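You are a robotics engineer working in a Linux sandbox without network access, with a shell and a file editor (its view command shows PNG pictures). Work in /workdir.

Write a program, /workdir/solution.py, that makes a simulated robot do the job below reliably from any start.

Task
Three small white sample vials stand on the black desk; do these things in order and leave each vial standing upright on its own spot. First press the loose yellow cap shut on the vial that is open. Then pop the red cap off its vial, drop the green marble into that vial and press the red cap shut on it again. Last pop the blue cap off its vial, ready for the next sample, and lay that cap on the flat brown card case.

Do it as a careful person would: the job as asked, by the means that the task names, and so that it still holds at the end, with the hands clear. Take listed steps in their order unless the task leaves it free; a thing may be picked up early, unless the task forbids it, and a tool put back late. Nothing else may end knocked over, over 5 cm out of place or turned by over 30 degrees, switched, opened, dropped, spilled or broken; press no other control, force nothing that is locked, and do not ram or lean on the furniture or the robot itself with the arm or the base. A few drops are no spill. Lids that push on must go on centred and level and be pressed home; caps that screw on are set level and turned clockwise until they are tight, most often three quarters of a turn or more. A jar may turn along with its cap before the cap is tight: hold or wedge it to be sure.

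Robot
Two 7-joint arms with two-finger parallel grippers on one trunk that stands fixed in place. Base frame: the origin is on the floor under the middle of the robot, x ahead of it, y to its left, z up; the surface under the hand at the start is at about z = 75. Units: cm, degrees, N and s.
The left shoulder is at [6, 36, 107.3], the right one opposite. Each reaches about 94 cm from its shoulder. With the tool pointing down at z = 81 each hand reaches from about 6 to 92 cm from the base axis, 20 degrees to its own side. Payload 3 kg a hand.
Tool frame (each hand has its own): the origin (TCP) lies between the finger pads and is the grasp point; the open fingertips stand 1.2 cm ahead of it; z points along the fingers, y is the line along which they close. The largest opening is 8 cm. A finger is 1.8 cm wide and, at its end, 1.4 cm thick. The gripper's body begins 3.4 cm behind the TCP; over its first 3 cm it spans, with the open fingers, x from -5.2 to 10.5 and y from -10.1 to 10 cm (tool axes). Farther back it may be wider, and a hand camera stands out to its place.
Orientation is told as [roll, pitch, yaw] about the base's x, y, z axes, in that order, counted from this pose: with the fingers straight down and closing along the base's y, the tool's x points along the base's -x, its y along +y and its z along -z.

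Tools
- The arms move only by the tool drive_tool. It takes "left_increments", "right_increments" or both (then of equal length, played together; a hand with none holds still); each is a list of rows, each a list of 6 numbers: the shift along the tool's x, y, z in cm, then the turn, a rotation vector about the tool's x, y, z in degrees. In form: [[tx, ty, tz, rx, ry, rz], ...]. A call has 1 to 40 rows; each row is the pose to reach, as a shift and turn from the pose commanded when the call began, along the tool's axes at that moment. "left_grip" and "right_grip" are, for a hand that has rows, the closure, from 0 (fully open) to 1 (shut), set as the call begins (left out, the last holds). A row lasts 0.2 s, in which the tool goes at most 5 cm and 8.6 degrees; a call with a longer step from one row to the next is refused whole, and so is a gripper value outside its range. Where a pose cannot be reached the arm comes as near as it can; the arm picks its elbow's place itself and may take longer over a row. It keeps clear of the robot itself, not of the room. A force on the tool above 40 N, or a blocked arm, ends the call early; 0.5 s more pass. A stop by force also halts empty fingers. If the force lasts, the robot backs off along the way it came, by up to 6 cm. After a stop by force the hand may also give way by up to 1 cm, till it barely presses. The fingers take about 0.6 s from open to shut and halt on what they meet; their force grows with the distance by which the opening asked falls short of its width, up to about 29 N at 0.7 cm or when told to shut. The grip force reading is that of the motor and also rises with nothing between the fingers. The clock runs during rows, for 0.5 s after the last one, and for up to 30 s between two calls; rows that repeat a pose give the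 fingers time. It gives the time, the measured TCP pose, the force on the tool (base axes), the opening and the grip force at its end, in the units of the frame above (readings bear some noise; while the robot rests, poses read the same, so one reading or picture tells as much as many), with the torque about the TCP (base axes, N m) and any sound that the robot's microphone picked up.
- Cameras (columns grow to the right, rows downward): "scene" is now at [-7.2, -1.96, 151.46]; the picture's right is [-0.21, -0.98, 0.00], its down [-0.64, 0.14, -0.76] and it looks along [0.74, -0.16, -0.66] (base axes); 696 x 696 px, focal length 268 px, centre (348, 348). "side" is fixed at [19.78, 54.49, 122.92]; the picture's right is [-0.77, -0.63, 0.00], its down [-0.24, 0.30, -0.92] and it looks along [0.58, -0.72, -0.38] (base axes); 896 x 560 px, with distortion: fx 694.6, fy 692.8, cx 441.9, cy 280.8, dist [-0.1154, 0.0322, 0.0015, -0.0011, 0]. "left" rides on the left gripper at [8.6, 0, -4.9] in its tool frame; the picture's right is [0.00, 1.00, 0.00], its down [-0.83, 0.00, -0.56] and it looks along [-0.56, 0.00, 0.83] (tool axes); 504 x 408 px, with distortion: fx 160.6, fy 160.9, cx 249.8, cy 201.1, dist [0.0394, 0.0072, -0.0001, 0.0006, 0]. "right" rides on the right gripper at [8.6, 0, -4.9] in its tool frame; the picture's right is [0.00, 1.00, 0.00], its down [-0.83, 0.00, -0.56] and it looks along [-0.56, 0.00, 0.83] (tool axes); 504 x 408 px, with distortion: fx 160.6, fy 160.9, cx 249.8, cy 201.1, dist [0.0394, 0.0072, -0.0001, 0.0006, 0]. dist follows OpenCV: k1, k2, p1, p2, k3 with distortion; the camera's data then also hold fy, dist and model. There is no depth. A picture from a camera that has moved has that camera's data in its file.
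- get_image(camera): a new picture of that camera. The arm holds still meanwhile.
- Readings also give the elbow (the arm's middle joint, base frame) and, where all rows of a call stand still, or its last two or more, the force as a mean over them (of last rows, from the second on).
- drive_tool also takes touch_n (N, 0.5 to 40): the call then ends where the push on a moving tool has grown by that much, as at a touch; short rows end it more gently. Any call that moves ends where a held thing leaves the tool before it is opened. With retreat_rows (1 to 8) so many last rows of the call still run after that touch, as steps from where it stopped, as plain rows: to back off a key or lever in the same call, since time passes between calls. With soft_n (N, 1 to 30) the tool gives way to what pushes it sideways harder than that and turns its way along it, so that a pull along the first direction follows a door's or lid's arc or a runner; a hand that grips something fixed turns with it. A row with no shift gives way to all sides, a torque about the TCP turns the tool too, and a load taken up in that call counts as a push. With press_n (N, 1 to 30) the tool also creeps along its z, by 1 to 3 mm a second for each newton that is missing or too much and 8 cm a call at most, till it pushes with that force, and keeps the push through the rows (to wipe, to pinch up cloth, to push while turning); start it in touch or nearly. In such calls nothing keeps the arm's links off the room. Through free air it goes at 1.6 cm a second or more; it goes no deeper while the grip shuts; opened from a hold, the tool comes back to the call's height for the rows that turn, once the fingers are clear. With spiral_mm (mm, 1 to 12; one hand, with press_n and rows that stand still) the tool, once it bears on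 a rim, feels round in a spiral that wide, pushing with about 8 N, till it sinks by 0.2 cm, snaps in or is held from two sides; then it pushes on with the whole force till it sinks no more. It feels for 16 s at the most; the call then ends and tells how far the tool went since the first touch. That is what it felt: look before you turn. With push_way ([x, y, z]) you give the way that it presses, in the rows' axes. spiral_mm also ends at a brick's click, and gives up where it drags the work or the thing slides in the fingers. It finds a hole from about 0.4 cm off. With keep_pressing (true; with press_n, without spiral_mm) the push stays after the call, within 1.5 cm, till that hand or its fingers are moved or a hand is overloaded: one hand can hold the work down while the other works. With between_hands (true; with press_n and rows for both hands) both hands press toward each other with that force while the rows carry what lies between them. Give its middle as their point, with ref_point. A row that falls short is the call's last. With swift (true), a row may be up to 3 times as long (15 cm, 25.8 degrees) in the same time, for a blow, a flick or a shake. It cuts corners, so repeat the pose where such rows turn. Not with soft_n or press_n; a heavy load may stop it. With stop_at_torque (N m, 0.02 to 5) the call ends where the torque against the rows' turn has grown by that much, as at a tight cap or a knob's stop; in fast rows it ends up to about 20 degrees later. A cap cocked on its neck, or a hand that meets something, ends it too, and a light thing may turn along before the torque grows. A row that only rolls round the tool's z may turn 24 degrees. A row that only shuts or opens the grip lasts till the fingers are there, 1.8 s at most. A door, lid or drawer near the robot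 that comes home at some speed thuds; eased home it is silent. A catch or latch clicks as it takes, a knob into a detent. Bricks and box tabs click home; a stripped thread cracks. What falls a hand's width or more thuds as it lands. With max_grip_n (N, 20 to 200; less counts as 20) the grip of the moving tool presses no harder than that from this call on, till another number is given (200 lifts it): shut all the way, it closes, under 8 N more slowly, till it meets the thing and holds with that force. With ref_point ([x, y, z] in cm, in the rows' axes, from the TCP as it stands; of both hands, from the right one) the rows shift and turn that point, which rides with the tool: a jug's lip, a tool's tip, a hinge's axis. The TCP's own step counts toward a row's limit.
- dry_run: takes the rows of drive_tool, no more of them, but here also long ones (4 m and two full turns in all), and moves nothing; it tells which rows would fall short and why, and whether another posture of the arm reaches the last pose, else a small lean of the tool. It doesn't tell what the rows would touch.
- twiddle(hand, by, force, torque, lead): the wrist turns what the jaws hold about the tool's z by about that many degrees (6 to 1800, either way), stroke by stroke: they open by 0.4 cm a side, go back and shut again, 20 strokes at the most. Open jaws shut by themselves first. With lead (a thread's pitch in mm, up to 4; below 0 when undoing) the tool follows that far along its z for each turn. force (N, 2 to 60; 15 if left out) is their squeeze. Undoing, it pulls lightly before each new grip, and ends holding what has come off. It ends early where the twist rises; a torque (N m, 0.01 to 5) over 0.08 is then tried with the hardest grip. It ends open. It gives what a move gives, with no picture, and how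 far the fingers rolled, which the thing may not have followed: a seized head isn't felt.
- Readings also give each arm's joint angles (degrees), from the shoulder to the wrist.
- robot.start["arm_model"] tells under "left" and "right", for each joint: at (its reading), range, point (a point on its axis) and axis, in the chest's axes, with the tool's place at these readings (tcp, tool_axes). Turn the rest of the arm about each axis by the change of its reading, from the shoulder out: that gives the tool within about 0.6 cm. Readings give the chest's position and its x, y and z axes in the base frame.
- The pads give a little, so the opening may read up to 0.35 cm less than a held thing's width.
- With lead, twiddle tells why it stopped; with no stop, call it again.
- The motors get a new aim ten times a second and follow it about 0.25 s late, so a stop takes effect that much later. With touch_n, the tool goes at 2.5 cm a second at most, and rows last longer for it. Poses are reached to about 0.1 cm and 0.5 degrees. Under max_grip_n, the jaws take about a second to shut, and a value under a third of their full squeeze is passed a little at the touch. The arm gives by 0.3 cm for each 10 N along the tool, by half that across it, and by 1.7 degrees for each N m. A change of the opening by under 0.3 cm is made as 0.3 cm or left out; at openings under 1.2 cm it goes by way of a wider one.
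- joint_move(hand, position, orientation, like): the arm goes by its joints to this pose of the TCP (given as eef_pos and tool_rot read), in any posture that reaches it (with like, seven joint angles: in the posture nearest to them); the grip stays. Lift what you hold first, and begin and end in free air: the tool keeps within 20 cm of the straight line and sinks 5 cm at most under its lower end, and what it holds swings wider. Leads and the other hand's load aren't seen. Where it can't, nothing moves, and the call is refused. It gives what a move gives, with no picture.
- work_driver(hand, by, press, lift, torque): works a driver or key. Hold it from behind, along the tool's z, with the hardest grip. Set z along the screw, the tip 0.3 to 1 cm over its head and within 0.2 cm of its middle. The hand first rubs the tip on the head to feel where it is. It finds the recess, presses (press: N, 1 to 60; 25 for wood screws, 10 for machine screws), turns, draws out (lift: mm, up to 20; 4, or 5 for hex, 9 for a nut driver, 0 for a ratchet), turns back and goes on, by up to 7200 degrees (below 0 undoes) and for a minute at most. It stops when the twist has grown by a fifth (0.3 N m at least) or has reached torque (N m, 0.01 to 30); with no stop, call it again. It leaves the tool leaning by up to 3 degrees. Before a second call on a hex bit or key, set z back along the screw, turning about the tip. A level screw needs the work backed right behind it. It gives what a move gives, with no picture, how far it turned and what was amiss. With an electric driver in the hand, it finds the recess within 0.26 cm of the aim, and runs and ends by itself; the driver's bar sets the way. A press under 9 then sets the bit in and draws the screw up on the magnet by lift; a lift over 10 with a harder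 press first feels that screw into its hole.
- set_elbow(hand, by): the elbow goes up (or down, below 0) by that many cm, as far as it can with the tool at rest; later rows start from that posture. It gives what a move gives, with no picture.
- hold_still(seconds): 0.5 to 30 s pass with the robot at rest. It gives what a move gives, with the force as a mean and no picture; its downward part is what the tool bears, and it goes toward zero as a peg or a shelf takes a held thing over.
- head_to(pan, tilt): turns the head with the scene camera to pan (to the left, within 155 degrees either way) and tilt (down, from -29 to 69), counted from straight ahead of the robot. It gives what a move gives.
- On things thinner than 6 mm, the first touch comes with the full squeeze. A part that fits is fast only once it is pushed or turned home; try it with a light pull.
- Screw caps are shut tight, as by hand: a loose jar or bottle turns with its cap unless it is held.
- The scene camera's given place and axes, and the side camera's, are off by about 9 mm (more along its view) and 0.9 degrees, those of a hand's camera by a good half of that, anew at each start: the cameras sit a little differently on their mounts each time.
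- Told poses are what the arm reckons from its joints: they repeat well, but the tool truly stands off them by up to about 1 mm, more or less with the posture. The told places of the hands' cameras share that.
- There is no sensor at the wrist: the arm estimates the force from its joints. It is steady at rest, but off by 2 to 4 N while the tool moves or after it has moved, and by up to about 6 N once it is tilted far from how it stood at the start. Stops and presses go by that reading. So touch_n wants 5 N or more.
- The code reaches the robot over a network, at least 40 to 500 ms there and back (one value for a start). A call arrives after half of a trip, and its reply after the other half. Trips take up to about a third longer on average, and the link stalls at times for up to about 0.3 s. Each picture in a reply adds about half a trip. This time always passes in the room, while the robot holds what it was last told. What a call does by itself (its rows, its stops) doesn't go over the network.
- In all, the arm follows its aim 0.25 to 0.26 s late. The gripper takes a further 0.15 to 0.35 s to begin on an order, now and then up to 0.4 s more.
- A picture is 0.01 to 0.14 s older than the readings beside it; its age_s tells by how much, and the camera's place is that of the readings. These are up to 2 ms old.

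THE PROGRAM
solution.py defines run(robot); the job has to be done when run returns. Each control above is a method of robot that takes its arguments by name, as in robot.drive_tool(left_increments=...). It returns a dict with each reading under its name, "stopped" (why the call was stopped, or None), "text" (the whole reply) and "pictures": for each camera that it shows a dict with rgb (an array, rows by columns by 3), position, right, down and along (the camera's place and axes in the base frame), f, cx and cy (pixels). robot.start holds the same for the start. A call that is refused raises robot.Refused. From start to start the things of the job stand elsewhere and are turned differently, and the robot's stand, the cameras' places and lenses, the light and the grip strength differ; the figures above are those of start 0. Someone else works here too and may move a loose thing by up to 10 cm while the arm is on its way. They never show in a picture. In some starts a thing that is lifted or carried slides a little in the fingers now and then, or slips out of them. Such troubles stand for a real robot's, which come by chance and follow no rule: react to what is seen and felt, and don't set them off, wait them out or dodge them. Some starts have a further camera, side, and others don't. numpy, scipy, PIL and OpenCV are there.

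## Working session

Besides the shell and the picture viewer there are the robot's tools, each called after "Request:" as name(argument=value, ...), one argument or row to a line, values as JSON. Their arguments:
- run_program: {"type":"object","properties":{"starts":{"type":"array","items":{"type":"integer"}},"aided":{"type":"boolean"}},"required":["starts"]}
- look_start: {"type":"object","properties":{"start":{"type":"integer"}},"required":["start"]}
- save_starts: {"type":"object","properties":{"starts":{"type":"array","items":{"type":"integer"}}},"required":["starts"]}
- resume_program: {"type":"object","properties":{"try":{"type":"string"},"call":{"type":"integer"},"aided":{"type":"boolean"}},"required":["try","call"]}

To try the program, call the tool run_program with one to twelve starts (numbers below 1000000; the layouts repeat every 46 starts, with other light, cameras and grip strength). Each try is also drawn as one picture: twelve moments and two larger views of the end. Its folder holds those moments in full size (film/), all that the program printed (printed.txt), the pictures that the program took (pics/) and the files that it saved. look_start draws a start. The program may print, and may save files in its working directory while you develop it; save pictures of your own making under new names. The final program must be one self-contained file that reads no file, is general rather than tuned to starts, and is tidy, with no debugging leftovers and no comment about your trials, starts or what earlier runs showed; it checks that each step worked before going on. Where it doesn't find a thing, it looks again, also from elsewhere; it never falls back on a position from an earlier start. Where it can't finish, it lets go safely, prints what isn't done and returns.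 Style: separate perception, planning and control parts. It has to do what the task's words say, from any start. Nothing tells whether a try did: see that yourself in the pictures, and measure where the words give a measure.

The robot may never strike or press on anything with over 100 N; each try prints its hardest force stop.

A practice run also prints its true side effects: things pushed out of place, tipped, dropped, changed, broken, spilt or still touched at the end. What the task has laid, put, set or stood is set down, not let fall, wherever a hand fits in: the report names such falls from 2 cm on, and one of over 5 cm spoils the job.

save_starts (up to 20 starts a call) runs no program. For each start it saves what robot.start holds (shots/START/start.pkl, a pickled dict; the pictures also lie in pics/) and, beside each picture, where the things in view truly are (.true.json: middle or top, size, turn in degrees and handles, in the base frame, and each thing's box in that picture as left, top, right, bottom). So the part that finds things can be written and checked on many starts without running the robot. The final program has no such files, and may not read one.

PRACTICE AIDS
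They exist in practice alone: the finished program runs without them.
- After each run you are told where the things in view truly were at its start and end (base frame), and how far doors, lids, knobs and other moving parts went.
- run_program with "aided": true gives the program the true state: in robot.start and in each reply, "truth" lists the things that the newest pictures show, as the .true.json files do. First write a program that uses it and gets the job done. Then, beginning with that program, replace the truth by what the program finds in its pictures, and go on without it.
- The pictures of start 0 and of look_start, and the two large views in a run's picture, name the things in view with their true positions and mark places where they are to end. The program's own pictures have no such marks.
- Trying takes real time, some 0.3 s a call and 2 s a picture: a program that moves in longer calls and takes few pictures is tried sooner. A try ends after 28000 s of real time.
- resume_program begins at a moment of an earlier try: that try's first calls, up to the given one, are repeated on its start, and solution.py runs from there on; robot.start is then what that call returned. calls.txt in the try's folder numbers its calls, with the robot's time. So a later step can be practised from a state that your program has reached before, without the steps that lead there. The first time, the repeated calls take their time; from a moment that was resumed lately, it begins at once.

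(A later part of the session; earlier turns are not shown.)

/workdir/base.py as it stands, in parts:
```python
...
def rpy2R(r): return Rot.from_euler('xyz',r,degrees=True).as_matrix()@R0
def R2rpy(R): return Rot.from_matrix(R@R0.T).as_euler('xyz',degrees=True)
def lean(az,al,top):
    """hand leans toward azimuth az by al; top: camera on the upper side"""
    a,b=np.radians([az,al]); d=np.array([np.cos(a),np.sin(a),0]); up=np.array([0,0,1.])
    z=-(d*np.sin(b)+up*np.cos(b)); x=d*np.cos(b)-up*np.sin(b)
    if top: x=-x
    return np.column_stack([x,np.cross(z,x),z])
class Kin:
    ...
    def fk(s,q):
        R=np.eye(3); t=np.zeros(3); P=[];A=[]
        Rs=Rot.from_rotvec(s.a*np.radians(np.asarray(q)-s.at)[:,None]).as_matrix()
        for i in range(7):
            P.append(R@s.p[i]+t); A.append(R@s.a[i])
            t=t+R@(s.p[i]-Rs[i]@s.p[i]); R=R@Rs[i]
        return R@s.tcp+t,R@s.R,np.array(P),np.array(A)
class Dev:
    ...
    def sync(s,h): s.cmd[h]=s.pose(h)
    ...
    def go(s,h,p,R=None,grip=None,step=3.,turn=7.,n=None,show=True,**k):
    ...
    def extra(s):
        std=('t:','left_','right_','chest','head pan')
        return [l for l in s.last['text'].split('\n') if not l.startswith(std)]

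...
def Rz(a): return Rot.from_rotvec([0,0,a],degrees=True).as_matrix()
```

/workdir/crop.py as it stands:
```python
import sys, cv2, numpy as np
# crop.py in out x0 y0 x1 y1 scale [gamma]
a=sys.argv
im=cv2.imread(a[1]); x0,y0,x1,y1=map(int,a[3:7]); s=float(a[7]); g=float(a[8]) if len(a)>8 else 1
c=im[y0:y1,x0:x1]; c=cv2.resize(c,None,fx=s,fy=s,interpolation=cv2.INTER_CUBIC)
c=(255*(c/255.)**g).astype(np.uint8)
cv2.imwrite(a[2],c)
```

```bash
cd /workdir; python3 - <<'E'
import pickle, numpy as np
from base import *
np.set_printoptions(suppress=True,precision=2,linewidth=200)
for n in range(30):
    s=pickle.load(open(f'shots/{n}/start.pkl','rb'))
    o=[]
    for h in ('left','right'):
        c=s['pictures'][h]; R=rpy2R(s[h+'_tool_rot']); p=np.array(s[h+'_eef_pos'])
        o+=[R.T@(c['position']-p),R.T@c['along'],c['f'],c['rgb'].shape[:2],c.get('model')]
    print(n,*o[:5],o[5],o[7],c['dist'],s['pictures']['scene']['f'],s['pictures']['scene']['rgb'].shape[:2])
E
python3 crop.py shots/7/pics/000_side.png v/a.png 480 0 896 200 3; python3 crop.py shots/2/pics/000_side.png v/b.png 150 0 566 200 3; python3 crop.py shots/3/pics/000_side.png v/c.png 480 0 896 200 3; python3 -c "
import cv2,numpy as np
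cv2.imwrite('v/a.png',np.vstack([cv2.imread('v/%s.png'%k)[:520] for k in 'abc']))"
```

```text
0 [ 8.59 -0.06 -4.87] [-0.56  0.    0.83] 160.6 (408, 504) radial [ 8.65 -0.03 -4.96] 160.6 [ 0.04  0.01 -0.    0.    0.  ] 268.0 (696, 696)
1 [ 8.57  0.05 -4.87] [-0.56 -0.    0.83] 160.6 (408, 504) radial [ 8.55  0.01 -4.91] 160.6 [ 0.04  0.01 -0.    0.    0.  ] 289.7 (696, 696)
2 [ 8.56  0.   -4.89] [-0.56 -0.    0.83] 160.6 (408, 504) radial [ 8.58  0.   -4.91] 160.6 [ 0.04  0.01 -0.    0.    0.  ] 286.4 (696, 696)
3 [ 8.65 -0.01 -4.87] [-0.56  0.    0.83] 160.6 (408, 504) radial [ 8.62 -0.01 -4.96] 160.6 [ 0.04  0.01 -0.    0.    0.  ] 322.5 (696, 696)
4 [ 8.6   0.06 -4.91] [-0.56  0.    0.83] 160.6 (408, 504) radial [ 8.59  0.06 -4.91] 160.6 [ 0.04  0.01 -0.    0.    0.  ] 279.5 (696, 696)
5 [ 8.51  0.04 -4.85] [-0.56 -0.    0.83] 160.6 (408, 504) radial [ 8.59  0.01 -4.96] 160.6 [ 0.04  0.01 -0.    0.    0.  ] 328.9 (696, 696)
6 [ 8.54 -0.03 -4.89] [-0.56 -0.    0.83] 160.6 (408, 504) radial [ 8.57 -0.03 -4.95] 160.6 [ 0.04  0.01 -0.    0.    0.  ] 294.5 (696, 696)
7 [ 8.62 -0.02 -4.85] [-0.56  0.    0.83] 160.6 (408, 504) radial [ 8.6  -0.01 -4.94] 160.6 [ 0.04  0.01 -0.    0.    0.  ] 348.3 (696, 696)
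8 [ 8.67 -0.05 -4.87] [-0.56  0.    0.83] 160.6 (408, 504) radial [ 8.63  0.02 -4.95] 160.6 [ 0.04  0.01 -0.    0.    0.  ] 321.4 (696, 696)
9 [ 8.64  0.09 -4.88] [-0.56 -0.    0.83] 160.6 (408, 504) radial [ 8.63  0.05 -4.93] 160.6 [ 0.04  0.01 -0.    0.    0.  ] 275.6 (696, 696)
10 [ 8.6   0.04 -4.86] [-0.56  0.    0.83] 160.6 (408, 504) radial [ 8.58  0.01 -4.93] 160.6 [ 0.04  0.01 -0.    0.    0.  ] 342.2 (696, 696)
11 [ 8.61  0.07 -4.88] [-0.56  0.    0.83] 160.6 (408, 504) radial [ 8.59  0.03 -4.93] 160.6 [ 0.04  0.01 -0.    0.    0.  ] 264.7 (696, 696)
12 [ 8.54 -0.06 -4.87] [-0.56  0.    0.83] 160.6 (408, 504) radial [ 8.6  -0.02 -4.94] 160.6 [ 0.04  0.01 -0.    0.    0.  ] 352.3 (696, 696)
13 [ 8.6   0.05 -4.91] [-0.56 -0.    0.83] 160.6 (408, 504) radial [ 8.59  0.01 -4.92] 160.6 [ 0.04  0.01 -0.    0.    0.  ] 289.3 (696, 696)
14 [ 8.59  0.08 -4.9 ] [-0.56  0.    0.83] 160.6 (408, 504) radial [ 8.6   0.04 -4.93] 160.6 [ 0.04  0.01 -0.    0.    0.  ] 287.3 (696, 696)
15 [ 8.68 -0.05 -4.85] [-0.56  0.    0.83] 160.6 (408, 504) radial [ 8.64  0.   -4.94] 160.6 [ 0.04  0.01 -0.    0.    0.  ] 293.4 (696, 696)
16 [ 8.6  -0.07 -4.88] [-0.56 -0.    0.83] 160.6 (408, 504) radial [ 8.63 -0.05 -4.96] 160.6 [ 0.04  0.01 -0.    0.    0.  ] 336.4 (696, 696)
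17 [ 8.58  0.06 -4.85] [-0.56  0.    0.83] 160.6 (408, 504) radial [ 8.61  0.04 -4.93] 160.6 [ 0.04  0.01 -0.    0.    0.  ] 314.8 (696, 696)
18 [ 8.52  0.   -4.87] [-0.56  0.    0.83] 160.6 (408, 504) radial [ 8.58 -0.01 -4.93] 160.6 [ 0.04  0.01 -0.    0.    0.  ] 271.1 (696, 696)
19 [ 8.63  0.01 -4.89] [-0.56  0.    0.83] 160.6 (408, 504) radial [ 8.63 -0.01 -4.92] 160.6 [ 0.04  0.01 -0.    0.    0.  ] 264.0 (696, 696)
20 [ 8.62  0.04 -4.86] [-0.56  0.    0.83] 160.6 (408, 504) radial [ 8.64  0.03 -4.93] 160.6 [ 0.04  0.01 -0.    0.    0.  ] 348.5 (696, 696)
21 [ 8.58  0.   -4.85] [-0.56  0.    0.83] 160.6 (408, 504) radial [ 8.57 -0.05 -4.88] 160.6 [ 0.04  0.01 -0.    0.    0.  ] 297.8 (696, 696)
22 [ 8.63 -0.07 -4.88] [-0.56  0.    0.83] 160.6 (408, 504) radial [ 8.63 -0.04 -4.94] 160.6 [ 0.04  0.01 -0.    0.    0.  ] 289.8 (696, 696)
23 [ 8.6   0.06 -4.85] [-0.56  0.    0.83] 160.6 (408, 504) radial [ 8.57  0.03 -4.93] 160.6 [ 0.04  0.01 -0.    0.    0.  ] 270.3 (696, 696)
24 [ 8.6   0.07 -4.86] [-0.56  0.    0.83] 160.6 (408, 504) radial [ 8.58  0.04 -4.93] 160.6 [ 0.04  0.01 -0.    0.    0.  ] 282.3 (696, 696)
25 [ 8.58 -0.03 -4.86] [-0.56 -0.    0.83] 160.6 (408, 504) radial [ 8.58 -0.04 -4.92] 160.6 [ 0.04  0.01 -0.    0.    0.  ] 340.9 (696, 696)
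26 [ 8.61 -0.01 -4.88] [-0.56  0.    0.83] 160.6 (408, 504) radial [ 8.64  0.   -4.89] 160.6 [ 0.04  0.01 -0.    0.    0.  ] 282.4 (696, 696)
27 [ 8.64  0.   -4.85] [-0.56  0.    0.83] 160.6 (408, 504) radial [ 8.65  0.04 -4.92] 160.6 [ 0.04  0.01 -0.    0.    0.  ] 330.4 (696, 696)
28 [ 8.55  0.03 -4.88] [-0.56 -0.    0.83] 160.6 (408, 504) radial [ 8.57 -0.01 -4.92] 160.6 [ 0.04  0.01 -0.    0.    0.  ] 295.4 (696, 696)
29 [ 8.63  0.08 -4.86] [-0.56 -0.    0.83] 160.6 (408, 504) radial [ 8.62  0.04 -4.94] 160.6 [ 0.04  0.01 -0.    0.    0.  ] 261.4 (696, 696)
```

View /workdir/v/a.png

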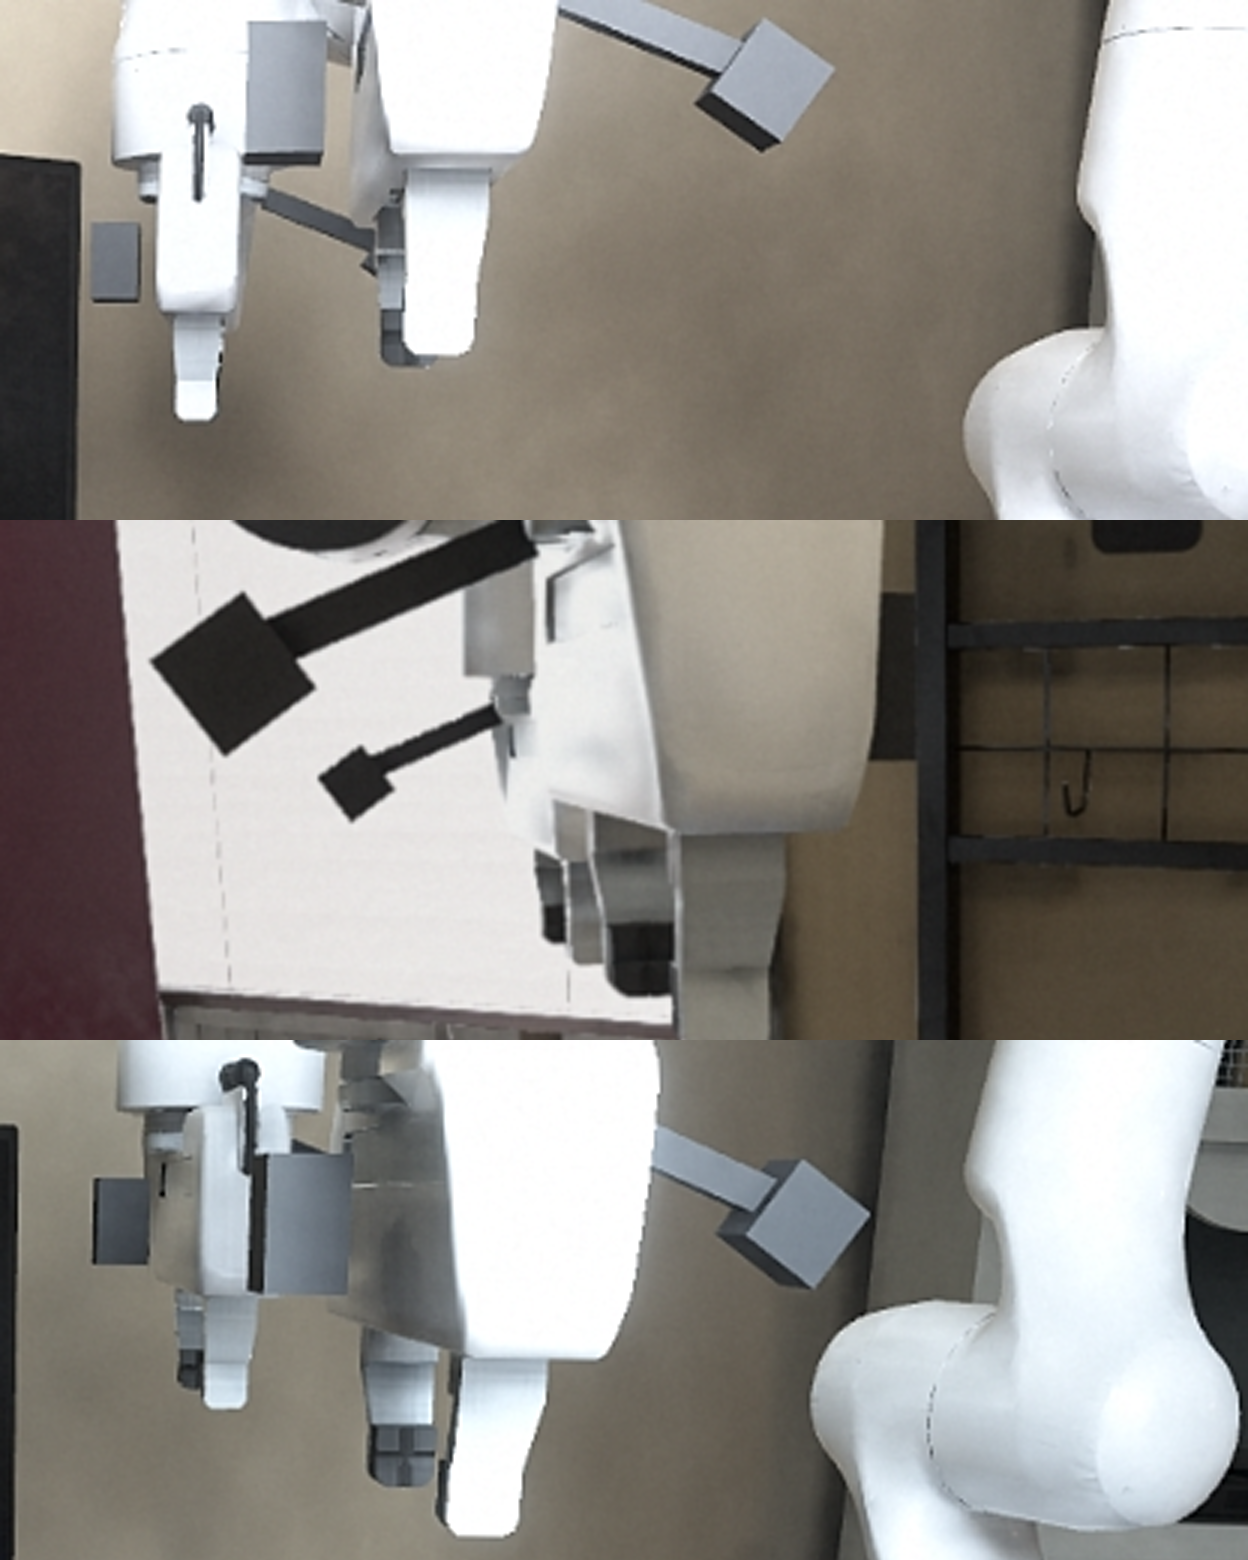

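```bash
cd /workdir; cat > solution.py <<'E'
import sys; sys.path.insert(0,'/workdir')
import os, pickle
from base import *
def jm(d,h,p,R):
    try:
        d.last=d.r.joint_move(hand=h,position=list(map(float,p)),orientation=list(map(float,R2rpy(R))))
    except d.r.Refused as e: print('refused',e); return False
    d.sync(h); return True
def run(robot):
    d=Dev(robot)
    d.go('left',[60,15,100],show=False)
    for a1,t1,xy in ((0,0,(78,7)),(25,0,(84,4)),(35,0,(84,4)),(45,0,(84,4)),(60,0,(84,4)),(45,1,(84,4)),(60,1,(84,4)),(75,1,(84,4))):
        R1=lean(135,a1,t1)
        if t1 and a1==45:
            d.go('left',[65,15,95],show=False); jm(d,'left',[65,15,95],R1)
        d.go('left',[*xy,86],R1,grip=0.7,show=False)
        d.go('left',[*xy,82 if a1>55 else 79.5],R1,show=False)
        r=d.go('left',[*xy,75],R1,step=0.2,touch_n=6,show=False)
        print(a1,t1,r['left_eef_pos'],r['left_tool_rot'],r['left_ft_force'],r['left_ft_torque'],r['stopped'],d.extra()[:-1])
        d.sync('left')
        d.go('left',[*xy,86],R1,show=False)
    robot.get_image(camera='side')
E
```

```text
(no output)
```

Request:
run_program(
  starts=[25],
  aided=true,
)

```text
start 25: the program ran to its end; ended at 89 s after 36 calls; force stops 0; side effects: none; picture: runs/006_start25/film.png
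truly, at the start (base frame, cm): sample vial middle [62.9, -19.1, 77.0], turned -135.0 degrees; sample vial middle [71.4, -0.7, 77.0], turned -135.0 degrees; marble middle [66.8, -6.1, 75.8], turned -137.0 degrees; sample top [71.4, -0.7, 75.4], turned -135.0 degrees; sample vial middle [64.0, -8.8, 77.0], turned -135.0 degrees; card case middle [80.6, -14.0, 75.6], turned 124.0 degrees; monitor middle [85.2, -32.2, 98.2], turned -137.0 degrees; tablet wake button middle [45.6, -45.0, 94.9], slid to -0.0 (shut 0.0, open 0.3); tablet middle [46.6, -37.4, 85.1], turned -121.0 degrees; sample vial lid middle [71.4, -0.7, 79.5], turned -135.0 degrees; monitor power button middle [74.5, -34.0, 76.5], slid to -0.0 (shut 0.0, open 0.3); sample vial lid middle [64.0, -8.8, 79.5], turned -135.0 degrees; skate helmet middle [85.9, 29.4, 81.7], turned -135.0 degrees; sample vial lid middle [71.4, -19.1, 75.4], turned -135.0 degrees; old phone middle [90.5, 28.3, 133.6], turned -120.0 degrees; spiky ball middle [80.8, 47.6, 78.2], turned -135.0 degrees
truly, at the end (base frame, cm): sample vial middle [62.9, -19.1, 77.0], turned -135.0 degrees; sample vial middle [71.4, -0.9, 77.0], turned -135.0 degrees; marble middle [66.8, -6.1, 75.8], turned -137.0 degrees; sample top [71.4, -0.9, 75.4], turned -135.0 degrees; sample vial middle [64.0, -8.8, 77.0], turned -135.0 degrees; card case middle [80.6, -14.0, 75.6], turned 124.0 degrees; sample vial lid middle [71.4, -0.9, 79.5], turned -135.0 degrees; computer backup button middle [106.6, -2.2, 92.2], slid to -0.0 (shut 0.0, open 0.3); monitor middle [85.2, -32.2, 98.2], turned -137.0 degrees; sample vial lid middle [64.0, -8.8, 79.5], turned -135.0 degrees; tablet wake button middle [45.6, -45.0, 94.9], slid to -0.0 (shut 0.0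, open 0.3); skate helmet middle [85.9, 29.4, 81.7], turned -135.0 degrees; sample vial lid middle [71.4, -19.1, 75.4], turned -135.0 degrees; computer power button middle [111.6, 8.4, 92.3], slid to -0.0 (shut 0.0, open 0.3); tablet middle [46.6, -37.4, 85.1], turned -121.0 degrees; computer middle [116.2, 0.9, 83.9], turned -135.0 degrees
truly, parts that move: tablet wake button slides from 0 (shut) to 3 (open) mm: -0 at the start, -0 to -0 on the way, -0 at the end; monitor power button slides from 0 (shut) to 3 (open) mm: -0 at the start, -0 to -0 on the way, -0 at the end; computer backup button slides from 0 (shut) to 3 (open) mm: -0 at the start, -0 to -0 on the way, -0 at the end; computer power button slides from 0 (shut) to 3 (open) mm: -0 at the start, -0 to -0 on the way, -0 at the end
0 0 [78.0, 6.93, 76.3] [-0.8, 0.0, -45.4] [-0.4, 1.1, 0.6] [-0.18, 0.1, 0.05] stopped in row 21 (left hand): the force on the tool changed by as much as was asked; the commanded pose now lies on the row's line, as far along as the tool got ["left joints allow a turn about the tool's z of: [200.0, -150.0]"]
25 0 [83.98, 4.11, 76.52] [1.1, -25.0, -45.1] [0.3, 1.5, 1.9] [-0.07, 0.16, 0.01] stopped in row 17 (left hand): the force on the tool changed by as much as was asked; the commanded pose now lies on the row's line, as far along as the tool got ["left joints allow a turn about the tool's z of: [200.0, -160.0]"]
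35 0 [84.01, 3.98, 76.5] [-0.1, -34.8, -45.0] [-0.1, 1.3, 1.7] [0.01, 0.02, 0.01] stopped in row 18 (left hand): the force on the tool changed by as much as was asked; the commanded pose now lies on the row's line, as far along as the tool got ["left joints allow a turn about the tool's z of: [200.0, -180.0]"]
45 0 [84.04, 4.03, 76.5] [-0.3, -45.1, -44.9] [-1.1, 0.5, 1.2] [0.09, -0.04, -0.01] stopped in row 18 (left hand): the force on the tool changed by as much as was asked; the commanded pose now lies on the row's line, as far along as the tool got ["left joints allow a turn about the tool's z of: [200.0, -200.0]"]
60 0 [83.99, 3.96, 80.77] [0.7, -59.5, -45.3] [-2.2, 1.5, 2.5] [0.33, 0.13, 0.0] stopped in row 9 (left hand): the force on the tool changed by as much as was asked; the commanded pose now lies on the row's line, as far along as the tool got ["left joints allow a turn about the tool's z of: [210.0, -240.0]"]
45 1 [83.99, 4.04, 76.48] [0.0, 45.1, 134.9] [0.1, -0.3, 0.7] [0.18, -0.09, 0.05] stopped in row 18 (left hand): the force on the tool changed by as much as was asked; the commanded pose now lies on the row's line, as far along as the tool got ["left joints allow a turn about the tool's z of: [360.0, -20.0]"]
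60 1 [83.95, 4.02, 77.2] [-0.1, 59.6, 135.1] [-1.3, 0.2, 1.6] [0.18, -0.07, -0.03] stopped in row 27 (left hand): the force on the tool changed by as much as was asked; the commanded pose now lies on the row's line, as far along as the tool got ["left joints allow a turn about the tool's z of: [360.0, -60.0]"]
75 1 [84.05, 3.93, 78.87] [-0.4, 75.0, 134.5] [-0.3, -0.8, 1.1] [0.2, 0.0, 0.09] stopped in row 19 (left hand): the force on the tool changed by as much as was asked; the commanded pose now lies on the row's line, as far along as the tool got ["left joints allow a turn about the tool's z of: [230.0, -110.0]"]
```

```bash
cd /workdir
cat > ov.py <<'E'
import pickle, cv2, numpy as np
from base import *
def proj(c,P):
    P=np.atleast_2d(P)-c['position']; X=np.c_[P@c['right'],P@c['down'],P@c['along']]
    K=np.array([[c['f'],0,c['cx']],[0,c.get('fy',c['f']),c['cy']],[0,0,1]])
    return cv2.projectPoints(X,np.zeros(3),np.zeros(3),K,np.array(c.get('dist',[0]*5),float))[0][:,0],X[:,2]
def spheres(k,q,s):
    p,R,P,A=k.fk(q); z=R[:,2]; W=P[4]; C=p-20.7*z
    f=A[4]*np.sign(A[4]@(W-P[3])); n=A[5]*s
    return [(W,5.2),(W+8*n,5),(W-22*f,6.2),(W-30*f,6.2),(W-38*f,6.2),(W-16*f+6*n,4),(W-9*f+9*n,3.5),(C,4.8),(C-3.5*z,4.6),(p-14*z,4.6),((W+C)/2,4.8),(P[3],7)]
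if __name__=='__main__':
  ims=[]
  for n,cam in((0,'scene'),(9,'side'),(12,'side')):
    s=pickle.load(open(f'shots/{n}/start.pkl','rb')); c=s['pictures'][cam]
    S=1.5 if cam=='scene' else 1
    im=cv2.resize(c['rgb'][:,:,::-1],None,fx=S,fy=S).copy()
    for h,sg in(('left',-1),('right',1)):
        k=Kin(s['arm_model'][h],np.array([0,0,107.3]))
        for p,r in spheres(k,s[h+'_joint angles'],sg):
            uv,z=proj(c,p)
            if z[0]>10 and abs(uv).max()<2000: cv2.circle(im,tuple(map(int,uv[0]*S)),int(r*c['f']*S/z[0]),(0,0,255),1)
    ims.append(im)
  a=ims[0][150:650]; b=np.hstack([ims[1][:400,:522],ims[2][:400,150:672]])
  cv2.imwrite('v/a.png',np.vstack([a,b]))
E
python3 ov.py
```

```text
(no output)
```

View /workdir/v/a.png

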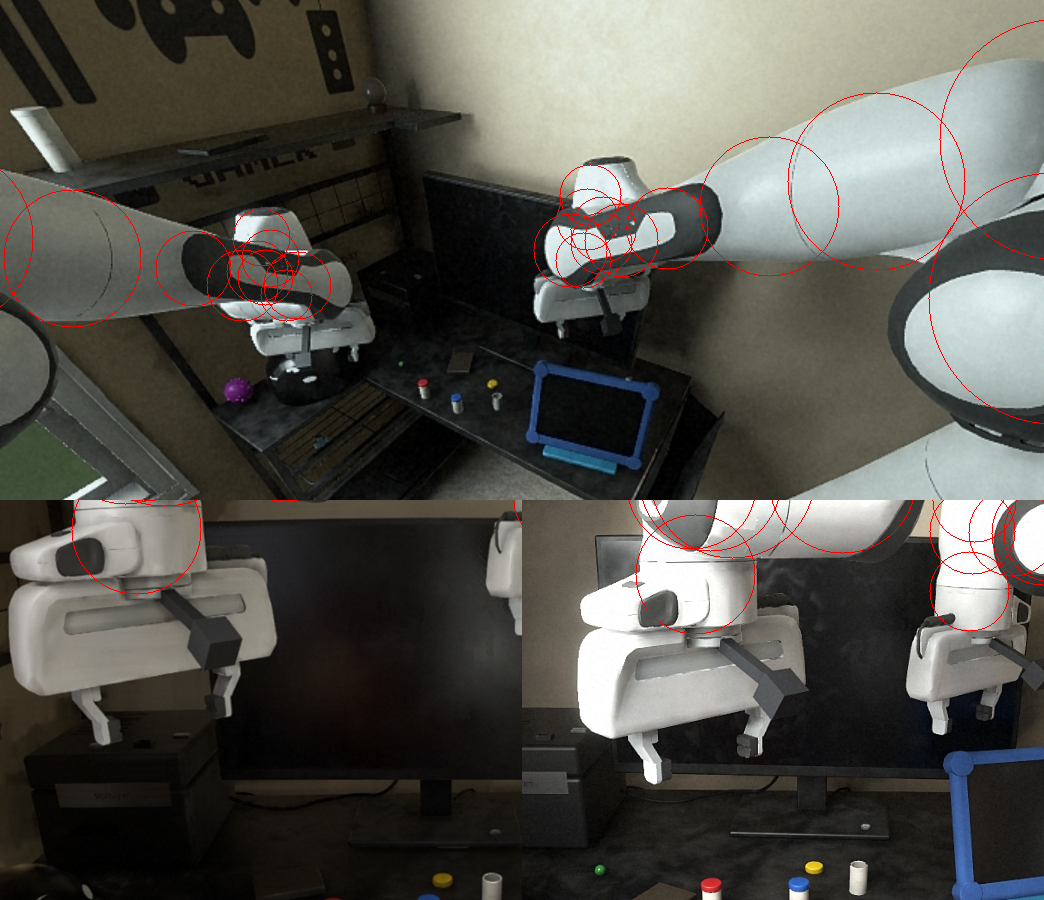

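View /workdir/runs/006_start25/film.png

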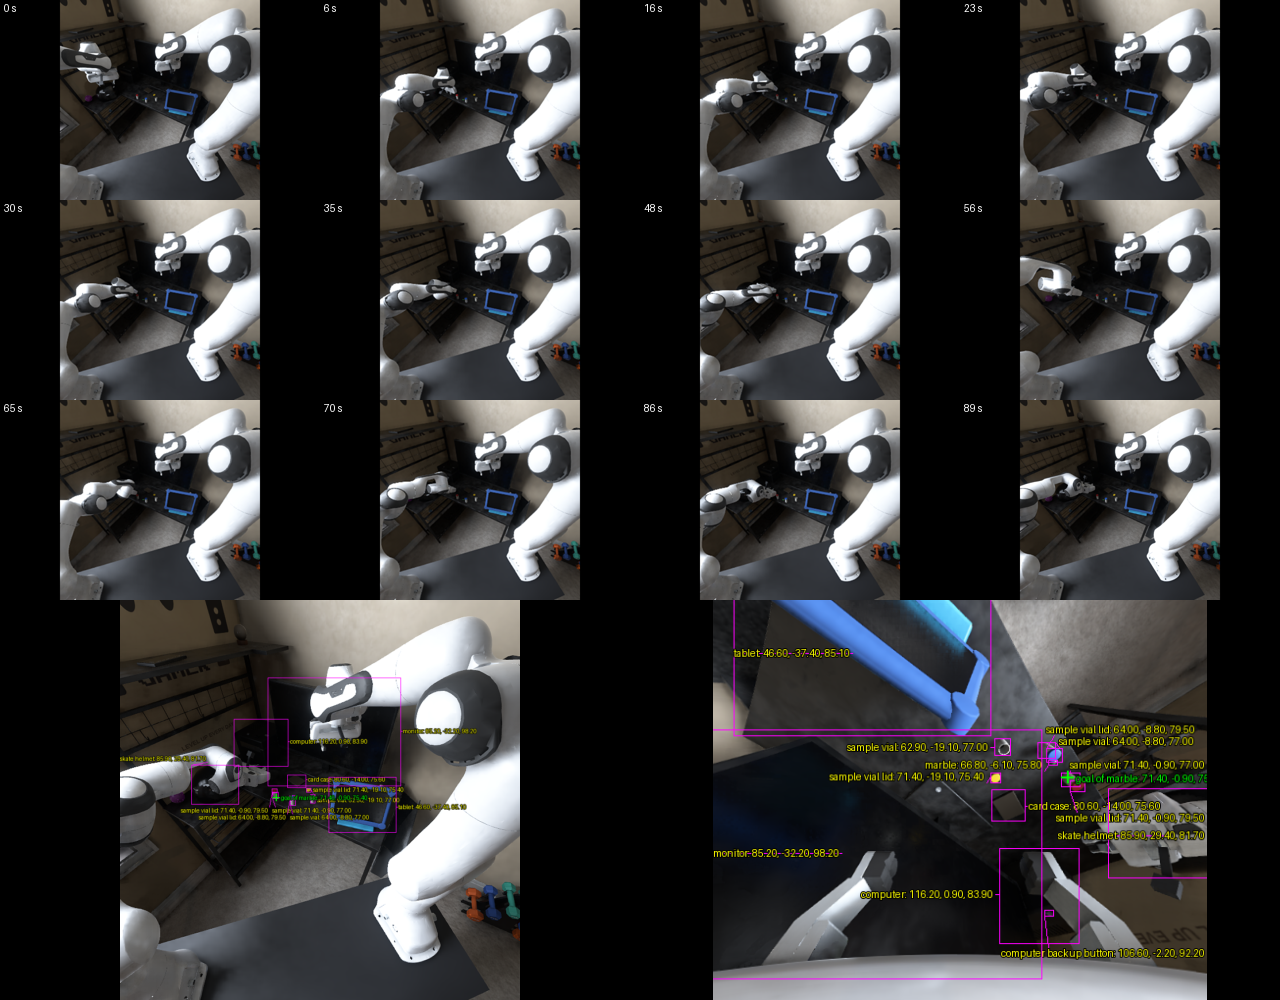

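```bash
cd /workdir; cat > srch.py <<'E'
import pickle, numpy as np, itertools, sys
from base import *
np.set_printoptions(suppress=True,precision=1,linewidth=200)
def box(c,h,ang=0):
    return (np.array(c,float),np.array(h,float),Rot.from_euler('y',ang,degrees=True).as_matrix())
HAND=[box([0,0,-5.0],[2.0,10.1,1.6]),box([0,0,-7.5],[2.55,10.1,1.2]),box([0,0,-9.9],[3.1,10.1,1.3]),box([-4.0,0,-6.75],[1.2,2.2,1.85]),box([9.5,0,-7.2],[1.3,1.4,1.35],-34),box([5.4,0,-8.7],[3.3,.6,.6],-22),box([0,0,-14],[4.4,4.4,3]),box([0,0,-13.2],[3,9.5,2.2])]
def pts(boxes,d=0.9):
    out=[]
    for c,h,R in boxes:
        g=[np.linspace(-a,a,max(2,int(2*a/d)+2)) for a in h]
        P=np.array(list(itertools.product(*g))); e=(np.abs(np.abs(P)-h)<1e-6).sum(1)>=2
        out.append(P[e]@R.T+c)
    return np.vstack(out)
def sdf(boxes,P):
    best=1e9
    for c,h,R in boxes:
        q=np.abs((P-c)@R)-h
        best=np.minimum(best,np.linalg.norm(np.maximum(q,0),axis=-1)+np.minimum(q.max(-1),0))
    return best
HP=pts(HAND)
def hh(p1,R1,p2,R2):
    return min(sdf(HAND,(HP@R2.T+p2-p1)@R1).min(),sdf(HAND,(HP@R1.T+p1-p2)@R2).min())
def bfk(k,Q):
    N=len(Q); R=np.tile(np.eye(3),(N,1,1)); t=np.zeros((N,3)); P=[];A=[]
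    for i in range(7):
        Ri=Rot.from_rotvec(np.radians(Q[:,i:i+1]-k.at[i])*k.a[i]).as_matrix()
        P.append(R@k.p[i]+t); A.append(R@k.a[i]); t=t+np.einsum('nij,nj->ni',R,k.p[i]-Ri@k.p[i]); R=R@Ri
    return R@k.tcp+t,R@k.R,np.stack(P,1),np.stack(A,1)
def bik(k,p,R):
    N=len(p); best=None
    for q7 in(-150,-45,60):
        Q=np.tile([0,30,0,90,0,70,q7],(N,1)).astype(float)
        for it in range(70):
            pf,Rf,P,A=bfk(k,Q); e=np.c_[p-pf,20*Rot.from_matrix(R@Rf.transpose(0,2,1)).as_rotvec()]; en=np.linalg.norm(e,axis=1)
            J=np.concatenate([np.cross(A,pf[:,None]-P),20*A],2).transpose(0,2,1)
            g=np.zeros((N,7)); 
            if it<55: g[:,2]=-0.3*np.radians(Q[:,2])
            dq=np.degrees(g+np.einsum('nij,ni->nj',J,np.linalg.solve(J@J.transpose(0,2,1)+(1+en)[:,None,None]*np.eye(6),(e-np.einsum('nij,nj->ni',J,g))[...,None])[...,0]))
            dq*=np.minimum(1,20/np.abs(dq).max(1))[:,None]; Q=np.clip(Q+dq,k.rng[:,0]+5,k.rng[:,1]-5)
        if best is None: best=[Q,en]
        else:
            m=en<best[1]-0.02; best[0][m]=Q[m]; best[1][m]=en[m]
    return best
def armsph(k,Q,s):
    p,R,P,A=bfk(k,Q); z=R[:,:,2]; W=P[:,4]; C=p-20.7*z
    f=A[:,4]*np.sign((A[:,4]*(W-P[:,3])).sum(1))[:,None]; n=A[:,5]*s
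    L=[(W,5.2),(W+8*n,5),(W-22*f,6.2),(W-30*f,6.2),(W-38*f,6.2),(W-16*f+5*n,4.5),(W-9*f+9*n,3.5),(C,4.8),(C-4*z,4.6),((W+C)/2,4.8)]
    return np.stack([a for a,b in L],1),np.array([b for a,b in L]),np.linalg.norm(W-P[:,0],axis=1)
s=pickle.load(open('shots/0/start.pkl','rb'))
K={h:Kin(s['arm_model'][h],np.array([0,0,107.3])) for h in('left','right')}
def env(off):
    o=np.array([*off,0]); w=np.array([.515,.857,0]); n=np.array([.857,-.515,0]); u=np.array([.7071,.7071,0]); v=np.array([.7071,-.7071,0]); z=np.array([0,0,1.])
    t=np.radians(22); up=z*np.cos(t)+n*np.sin(t)
    tab=[(np.array([50.1,-26.8,85.3])+o-0.5*n,np.array([13.4,1.6,10.3]),np.column_stack([w,np.cross(up,w),up])),(np.array([50.1,-26.8,79])+o,np.array([8,7,4]),np.column_stack([w,-n,z]))]
    big=tab+[(np.array([89.4,40,81.7])+o,np.array([10,11.5,6.8]),np.column_stack([u,-v,z])),(np.array([88.7,-21.6,103])+o,np.array([33,2,19]),Rz(43))]
    desk=[(50*u+(41.2+30)*v+o+z*73,np.array([70,30,2]),np.column_stack([u,-v,z])),(u*(80+25)+20*v+o+z*73,np.array([25,30,2]),np.column_stack([u,-v,z]))]
    return big,desk
if __name__=='__main__':
  cands=[(az,al,top) for az in range(-180,180,10) for top in(0,1) for al in (0,10,20,28,35,42,50,58,65,72,80)]
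  Rs=np.array([lean(*c) for c in cands]); al=np.radians([c[1] for c in cands]); az=np.radians([c[0] for c in cands]); D=np.c_[np.cos(az),np.sin(az),0*az]
  for off in ((0,0),(3.5,-3.5),(-3.5,-10.6),(-3.5,3.5),(-7.1,0)):
    o=np.array([*off,0]); V={'red':np.array([75,9.9,75])+o,'blue':np.array([67.5,1.8,75])+o,'yel':np.array([66.5,-8.5,75])+o}
    big,desk=env(off)
    for name in('red','blue'):
        others=[(V[k]+[0,0,2.45],np.array([1.2,1.2,2.45]),np.eye(3)) for k in V if k!=name]
        opts={}
        for h,sg in(('left',-1),('right',1)):
            for role in('hold','cap'):
                if role=='hold': p=V[name]+[0,0,2.4]+0.5*D*np.sin(al)[:,None]
                else: p=V[name]+np.outer(4.05+1.2*np.cos(al)+0.9*np.sin(al),[0,0,1])+D*(0.6*np.sin(al)*(al>0.1))[:,None]
                Q,e=bik(K[h],p,Rs); S,r,ext=armsph(K[h],Q,sg)
                HPs=np.einsum('nij,mj->nmi',Rs,HP)+p[:,None]
                cb=np.minimum((sdf(big,S)-r).min(1),sdf(big,HPs).min(1))
                cd=np.minimum((sdf(desk,S)-r).min(1),sdf(desk,HPs).min(1)); cp=HPs[...,2].min(1)-75
                co=np.minimum(sdf(others,HPs).min(1),(sdf(others,S)-r).min(1))
                own=sdf([(V[name]+[0,0,2.9],np.array([1.2,1.2,2.9]),np.eye(3))],HPs).min(1) if role=='hold' else 9+0*co
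                sc=np.min([cb/2.5,cd,co,own*1.5],0)
                opts[h,role]=[(i,p[i],sc[i],cb[i],cd[i],cp[i],co[i],ext[i]) for i in np.nonzero((e<0.1)&(sc>0.6))[0]]
        res=[]
        for h1,h2 in(('left','right'),('right','left')):
            for a in opts[h1,'hold']:
                for b in opts[h2,'cap']:
                    if Rs[a[0],:,2]@Rs[b[0],:,2]>0.5 or D[a[0]]@D[b[0]]>-0.5: continue
                    res.append([min(a[2],b[2]),h1,a,b])
        res.sort(key=lambda r:-r[0]); out=[]; 
        for r in res:
            a,b=r[2:]; bestk=[x[0] for x in out if x[1]==r[1] and x[5]==(min(a[5],b[5])>0.6)]
            if bestk and max(bestk)>=r[0]: continue
            c=hh(a[1],Rs[a[0]],b[1],Rs[b[0]])
            if c>0: c=min(c,hh(a[1],Rs[a[0]],b[1]+[0,0,0.8],Rs[b[0]]))
            out.append((min(r[0],c),r[1],a,b,c,min(a[5],b[5])>0.6))
        for h1 in('left','right'):
          for plane in(True,False):
            l=sorted([x for x in out if x[1]==h1 and x[5]==plane],key=lambda x:-x[0])[:1]
            for sc,_,a,b,c,_ in l:
              if sc>0.2: print(off,name,'holder',h1,'plane' if plane else 'edge ','score %.1f'%sc,cands[a[0]],cands[b[0]],'hh %.1f'%c,np.array(a[3:]),np.array(b[3:]),flush=True)
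E
time python3 srch.py
```

```text
(0, 0) red holder left plane score 0.8 (60, 35, 0) (-110, 58, 1) hh 0.9 [ 6.5  1.2  1.2  9.1 69.2] [ 5.4  3.6  3.6  0.9 66.8]
(0, 0) red holder left edge  score 1.8 (110, 65, 0) (-100, 35, 0) hh 1.9 [ 6.2  2.  -4.7  6.3 61.4] [10.6  4.3  4.3  3.3 68.4]
(0, 0) red holder right plane score 0.8 (-90, 28, 0) (100, 80, 1) hh 1.4 [ 8.9  2.5  2.5  2.4 70.7] [ 2.6  0.9  0.9  9.2 63.1]
(0, 0) red holder right edge  score 0.8 (-80, 28, 0) (100, 72, 0) hh 1.1 [ 6.6  2.5  2.5  1.4 71.9] [ 3.1  1.5 -3.2  9.1 62.6]
(0, 0) blue holder left plane score 0.8 (0, 28, 0) (-180, 72, 1) hh 1.1 [12.7  2.5  2.5  1.2 71.7] [ 4.7  1.8  1.8  2.  57. ]
(0, 0) blue holder left edge  score 1.0 (140, 58, 0) (-70, 35, 0) hh 1.1 [10.4  2.5 -3.2  1.8 57.9] [ 4.1  4.3  4.3  2.3 63.5]
(0, 0) blue holder right plane score 0.8 (-60, 28, 0) (130, 80, 1) hh 1.4 [ 5.1  2.5  2.5  2.3 65.2] [12.1  1.2  0.9  1.3 53.9]
(0, 0) blue holder right edge  score 1.8 (160, 65, 0) (-20, 20, 0) hh 2.2 [ 8.6  2.  -4.7  3.8 58.4] [10.1  7.2  7.2  3.1 69.4]
(3.5, -3.5) red holder left plane score 0.8 (70, 35, 0) (-110, 58, 1) hh 1.2 [ 7.2  1.2  1.2  8.8 71.2] [ 5.4  3.6  3.6  0.9 67.9]
(3.5, -3.5) red holder left edge  score 1.8 (110, 65, 0) (-100, 35, 0) hh 1.9 [ 6.2  2.  -4.7  6.3 64.9] [10.6  4.3  4.3  3.3 69.7]
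(3.5, -3.5) red holder right plane score 0.8 (-90, 28, 0) (100, 80, 1) hh 1.4 [ 7.7  2.5  2.5  2.4 71.9] [ 2.6  0.9  0.9  9.2 66.4]
(3.5, -3.5) red holder right edge  score 0.8 (-100, 35, 0) (90, 58, 0) hh 0.9 [10.3  1.2  1.2  2.3 70.3] [ 3.5  1.4 -0.1 10.1 67.6]
(3.5, -3.5) blue holder left plane score 0.8 (140, 35, 0) (-60, 65, 1) hh 0.9 [10.2  4.   1.2  1.2 61.4] [ 2.6  2.7  2.7  0.8 70.6]
(3.5, -3.5) blue holder left edge  score 1.0 (140, 58, 0) (-70, 35, 0) hh 1.1 [10.4  2.5 -3.2  1.8 62.4] [ 4.1  4.3  4.3  2.3 65.4]
(3.5, -3.5) blue holder right plane score 0.8 (-60, 28, 0) (130, 80, 1) hh 1.4 [ 5.2  2.5  2.5  2.3 67. ] [12.1  1.2  0.9  1.3 58.2]
(3.5, -3.5) blue holder right edge  score 1.2 (160, 65, 0) (-20, 10, 1) hh 1.2 [ 8.6  2.  -4.7  3.8 58.6] [ 9.9  8.4  8.4  3.5 70.3]
(-3.5, -10.6) red holder left plane score 0.8 (60, 35, 0) (-110, 58, 1) hh 0.9 [ 6.5  1.2  1.2  9.1 68.8] [ 5.4  3.6  3.6  0.9 60.4]
(-3.5, -10.6) red holder left edge  score 1.8 (110, 65, 0) (-100, 35, 0) hh 1.9 [ 6.2  2.  -4.7  6.3 61.5] [13.2  4.3  4.3  3.3 61.7]
(-3.5, -10.6) red holder right plane score 0.8 (-90, 28, 0) (100, 80, 1) hh 1.4 [13.8  2.5  2.5  2.4 63.6] [ 2.6  0.9  0.9  9.2 62.2]
(-3.5, -10.6) red holder right edge  score 0.9 (130, 80, 1) (-110, 28, 1) hh 1.4 [10.4  0.9 -1.9  3.3 69.6] [13.5  7.4  7.4  3.2 69.2]
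(-3.5, -10.6) blue holder left plane score 0.8 (140, 35, 0) (-60, 65, 1) hh 0.9 [10.2  4.   1.2  1.2 60.3] [ 2.6  2.7  2.7  0.8 63.4]
(-3.5, -10.6) blue holder left edge  score 0.8 (170, 50, 0) (-30, 42, 0) hh 1.2 [ 7.2  2.6 -1.7  1.7 57.3] [ 8.8  2.9  2.9  1.8 66.2]
(-3.5, -10.6) blue holder right plane score 0.8 (-50, 28, 0) (130, 72, 1) hh 1.1 [ 7.7  2.5  2.5  1.5 60. ] [11.9  2.3  1.8  1.3 57.1]
(-3.5, -10.6) blue holder right edge  score 1.5 (140, 72, 0) (-60, 20, 0) hh 2.1 [10.6  1.5 -6.   2.3 54.5] [ 7.7  7.2  7.2  4.7 71.9]
(-3.5, 3.5) red holder left plane score 0.8 (20, 35, 0) (-180, 65, 1) hh 0.9 [ 7.   1.2  1.2  8.7 71.9] [ 7.7  2.7  2.7  0.8 66.1]
(-3.5, 3.5) red holder left edge  score 1.8 (110, 65, 0) (-100, 35, 0) hh 1.9 [ 6.2  2.  -4.7  6.3 58. ] [10.5  4.3  4.3  3.3 67.3]
(-3.5, 3.5) red holder right plane score 0.8 (-90, 28, 0) (100, 80, 1) hh 1.4 [ 8.9  2.5  2.5  2.4 69.5] [ 2.6  0.9  0.9  9.2 59.9]
(-3.5, 3.5) red holder right edge  score 0.8 (-80, 28, 0) (100, 72, 0) hh 1.1 [ 7.5  2.5  2.5  1.4 70.7] [ 3.1  1.5 -3.2  9.1 59.3]
(-3.5, 3.5) blue holder left plane score 0.8 (-60, 28, 0) (130, 80, 1) hh 1.4 [ 3.7  2.5  2.5  2.3 66.8] [12.1  1.2  0.9  1.3 68.5]
(-3.5, 3.5) blue holder left edge  score 1.0 (140, 58, 0) (-70, 35, 0) hh 1.1 [10.4  2.5 -3.2  1.8 53.4] [ 4.   4.3  4.3  2.3 62. ]
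(-3.5, 3.5) blue holder right plane score 0.8 (-60, 28, 0) (130, 80, 1) hh 1.4 [ 5.   2.5  2.5  2.3 63.7] [12.1  1.2  0.9  1.3 49.7]
(-3.5, 3.5) blue holder right edge  score 1.8 (160, 65, 0) (-50, 35, 0) hh 1.9 [ 8.6  2.  -4.7  3.8 58.3] [ 5.   4.3  4.3  2.8 69.9]
(-7.1, 0) red holder left plane score 0.8 (-40, 28, 0) (140, 72, 1) hh 1.1 [11.2  2.5  2.5  1.1 69.3] [11.7  2.6  1.8  2.1 69.7]
(-7.1, 0) red holder left edge  score 1.8 (110, 65, 0) (-100, 35, 0) hh 1.9 [ 6.2  2.  -4.7  6.3 55.7] [11.9  4.3  4.3  3.3 63.1]
(-7.1, 0) red holder right plane score 0.8 (-90, 28, 0) (100, 80, 1) hh 1.4 [12.   2.5  2.5  2.4 65.1] [ 2.6  0.9  0.9  9.2 57.2]
(-7.1, 0) red holder right edge  score 1.2 (140, 72, 1) (-40, 35, 0) hh 1.4 [11.7  1.3 -1.   1.2 70.4] [11.2  4.3  4.3  3.6 71.8]
(-7.1, 0) blue holder left plane score 0.8 (-60, 28, 0) (130, 80, 1) hh 1.4 [ 4.4  2.5  2.5  2.3 65.8] [12.1  1.2  0.9  1.3 64.3]
(-7.1, 0) blue holder left edge  score 0.8 (130, 80, 0) (-110, 20, 0) hh 0.9 [11.8  1.  -7.4  0.8 49.1] [ 6.6  7.2  7.2  2.3 53.8]
(-7.1, 0) blue holder right plane score 0.8 (-60, 28, 0) (130, 80, 1) hh 1.4 [ 5.7  2.5  2.5  2.3 59.3] [12.1  1.2  0.9  1.3 48. ]
(-7.1, 0) blue holder right edge  score 1.6 (150, 65, 0) (-60, 35, 0) hh 1.9 [ 9.9  2.  -4.7  3.7 55.9] [ 4.   4.3  4.3  3.7 68.1]
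real	2m17.411s
user	2m16.305s
sys	0m0.773s
```

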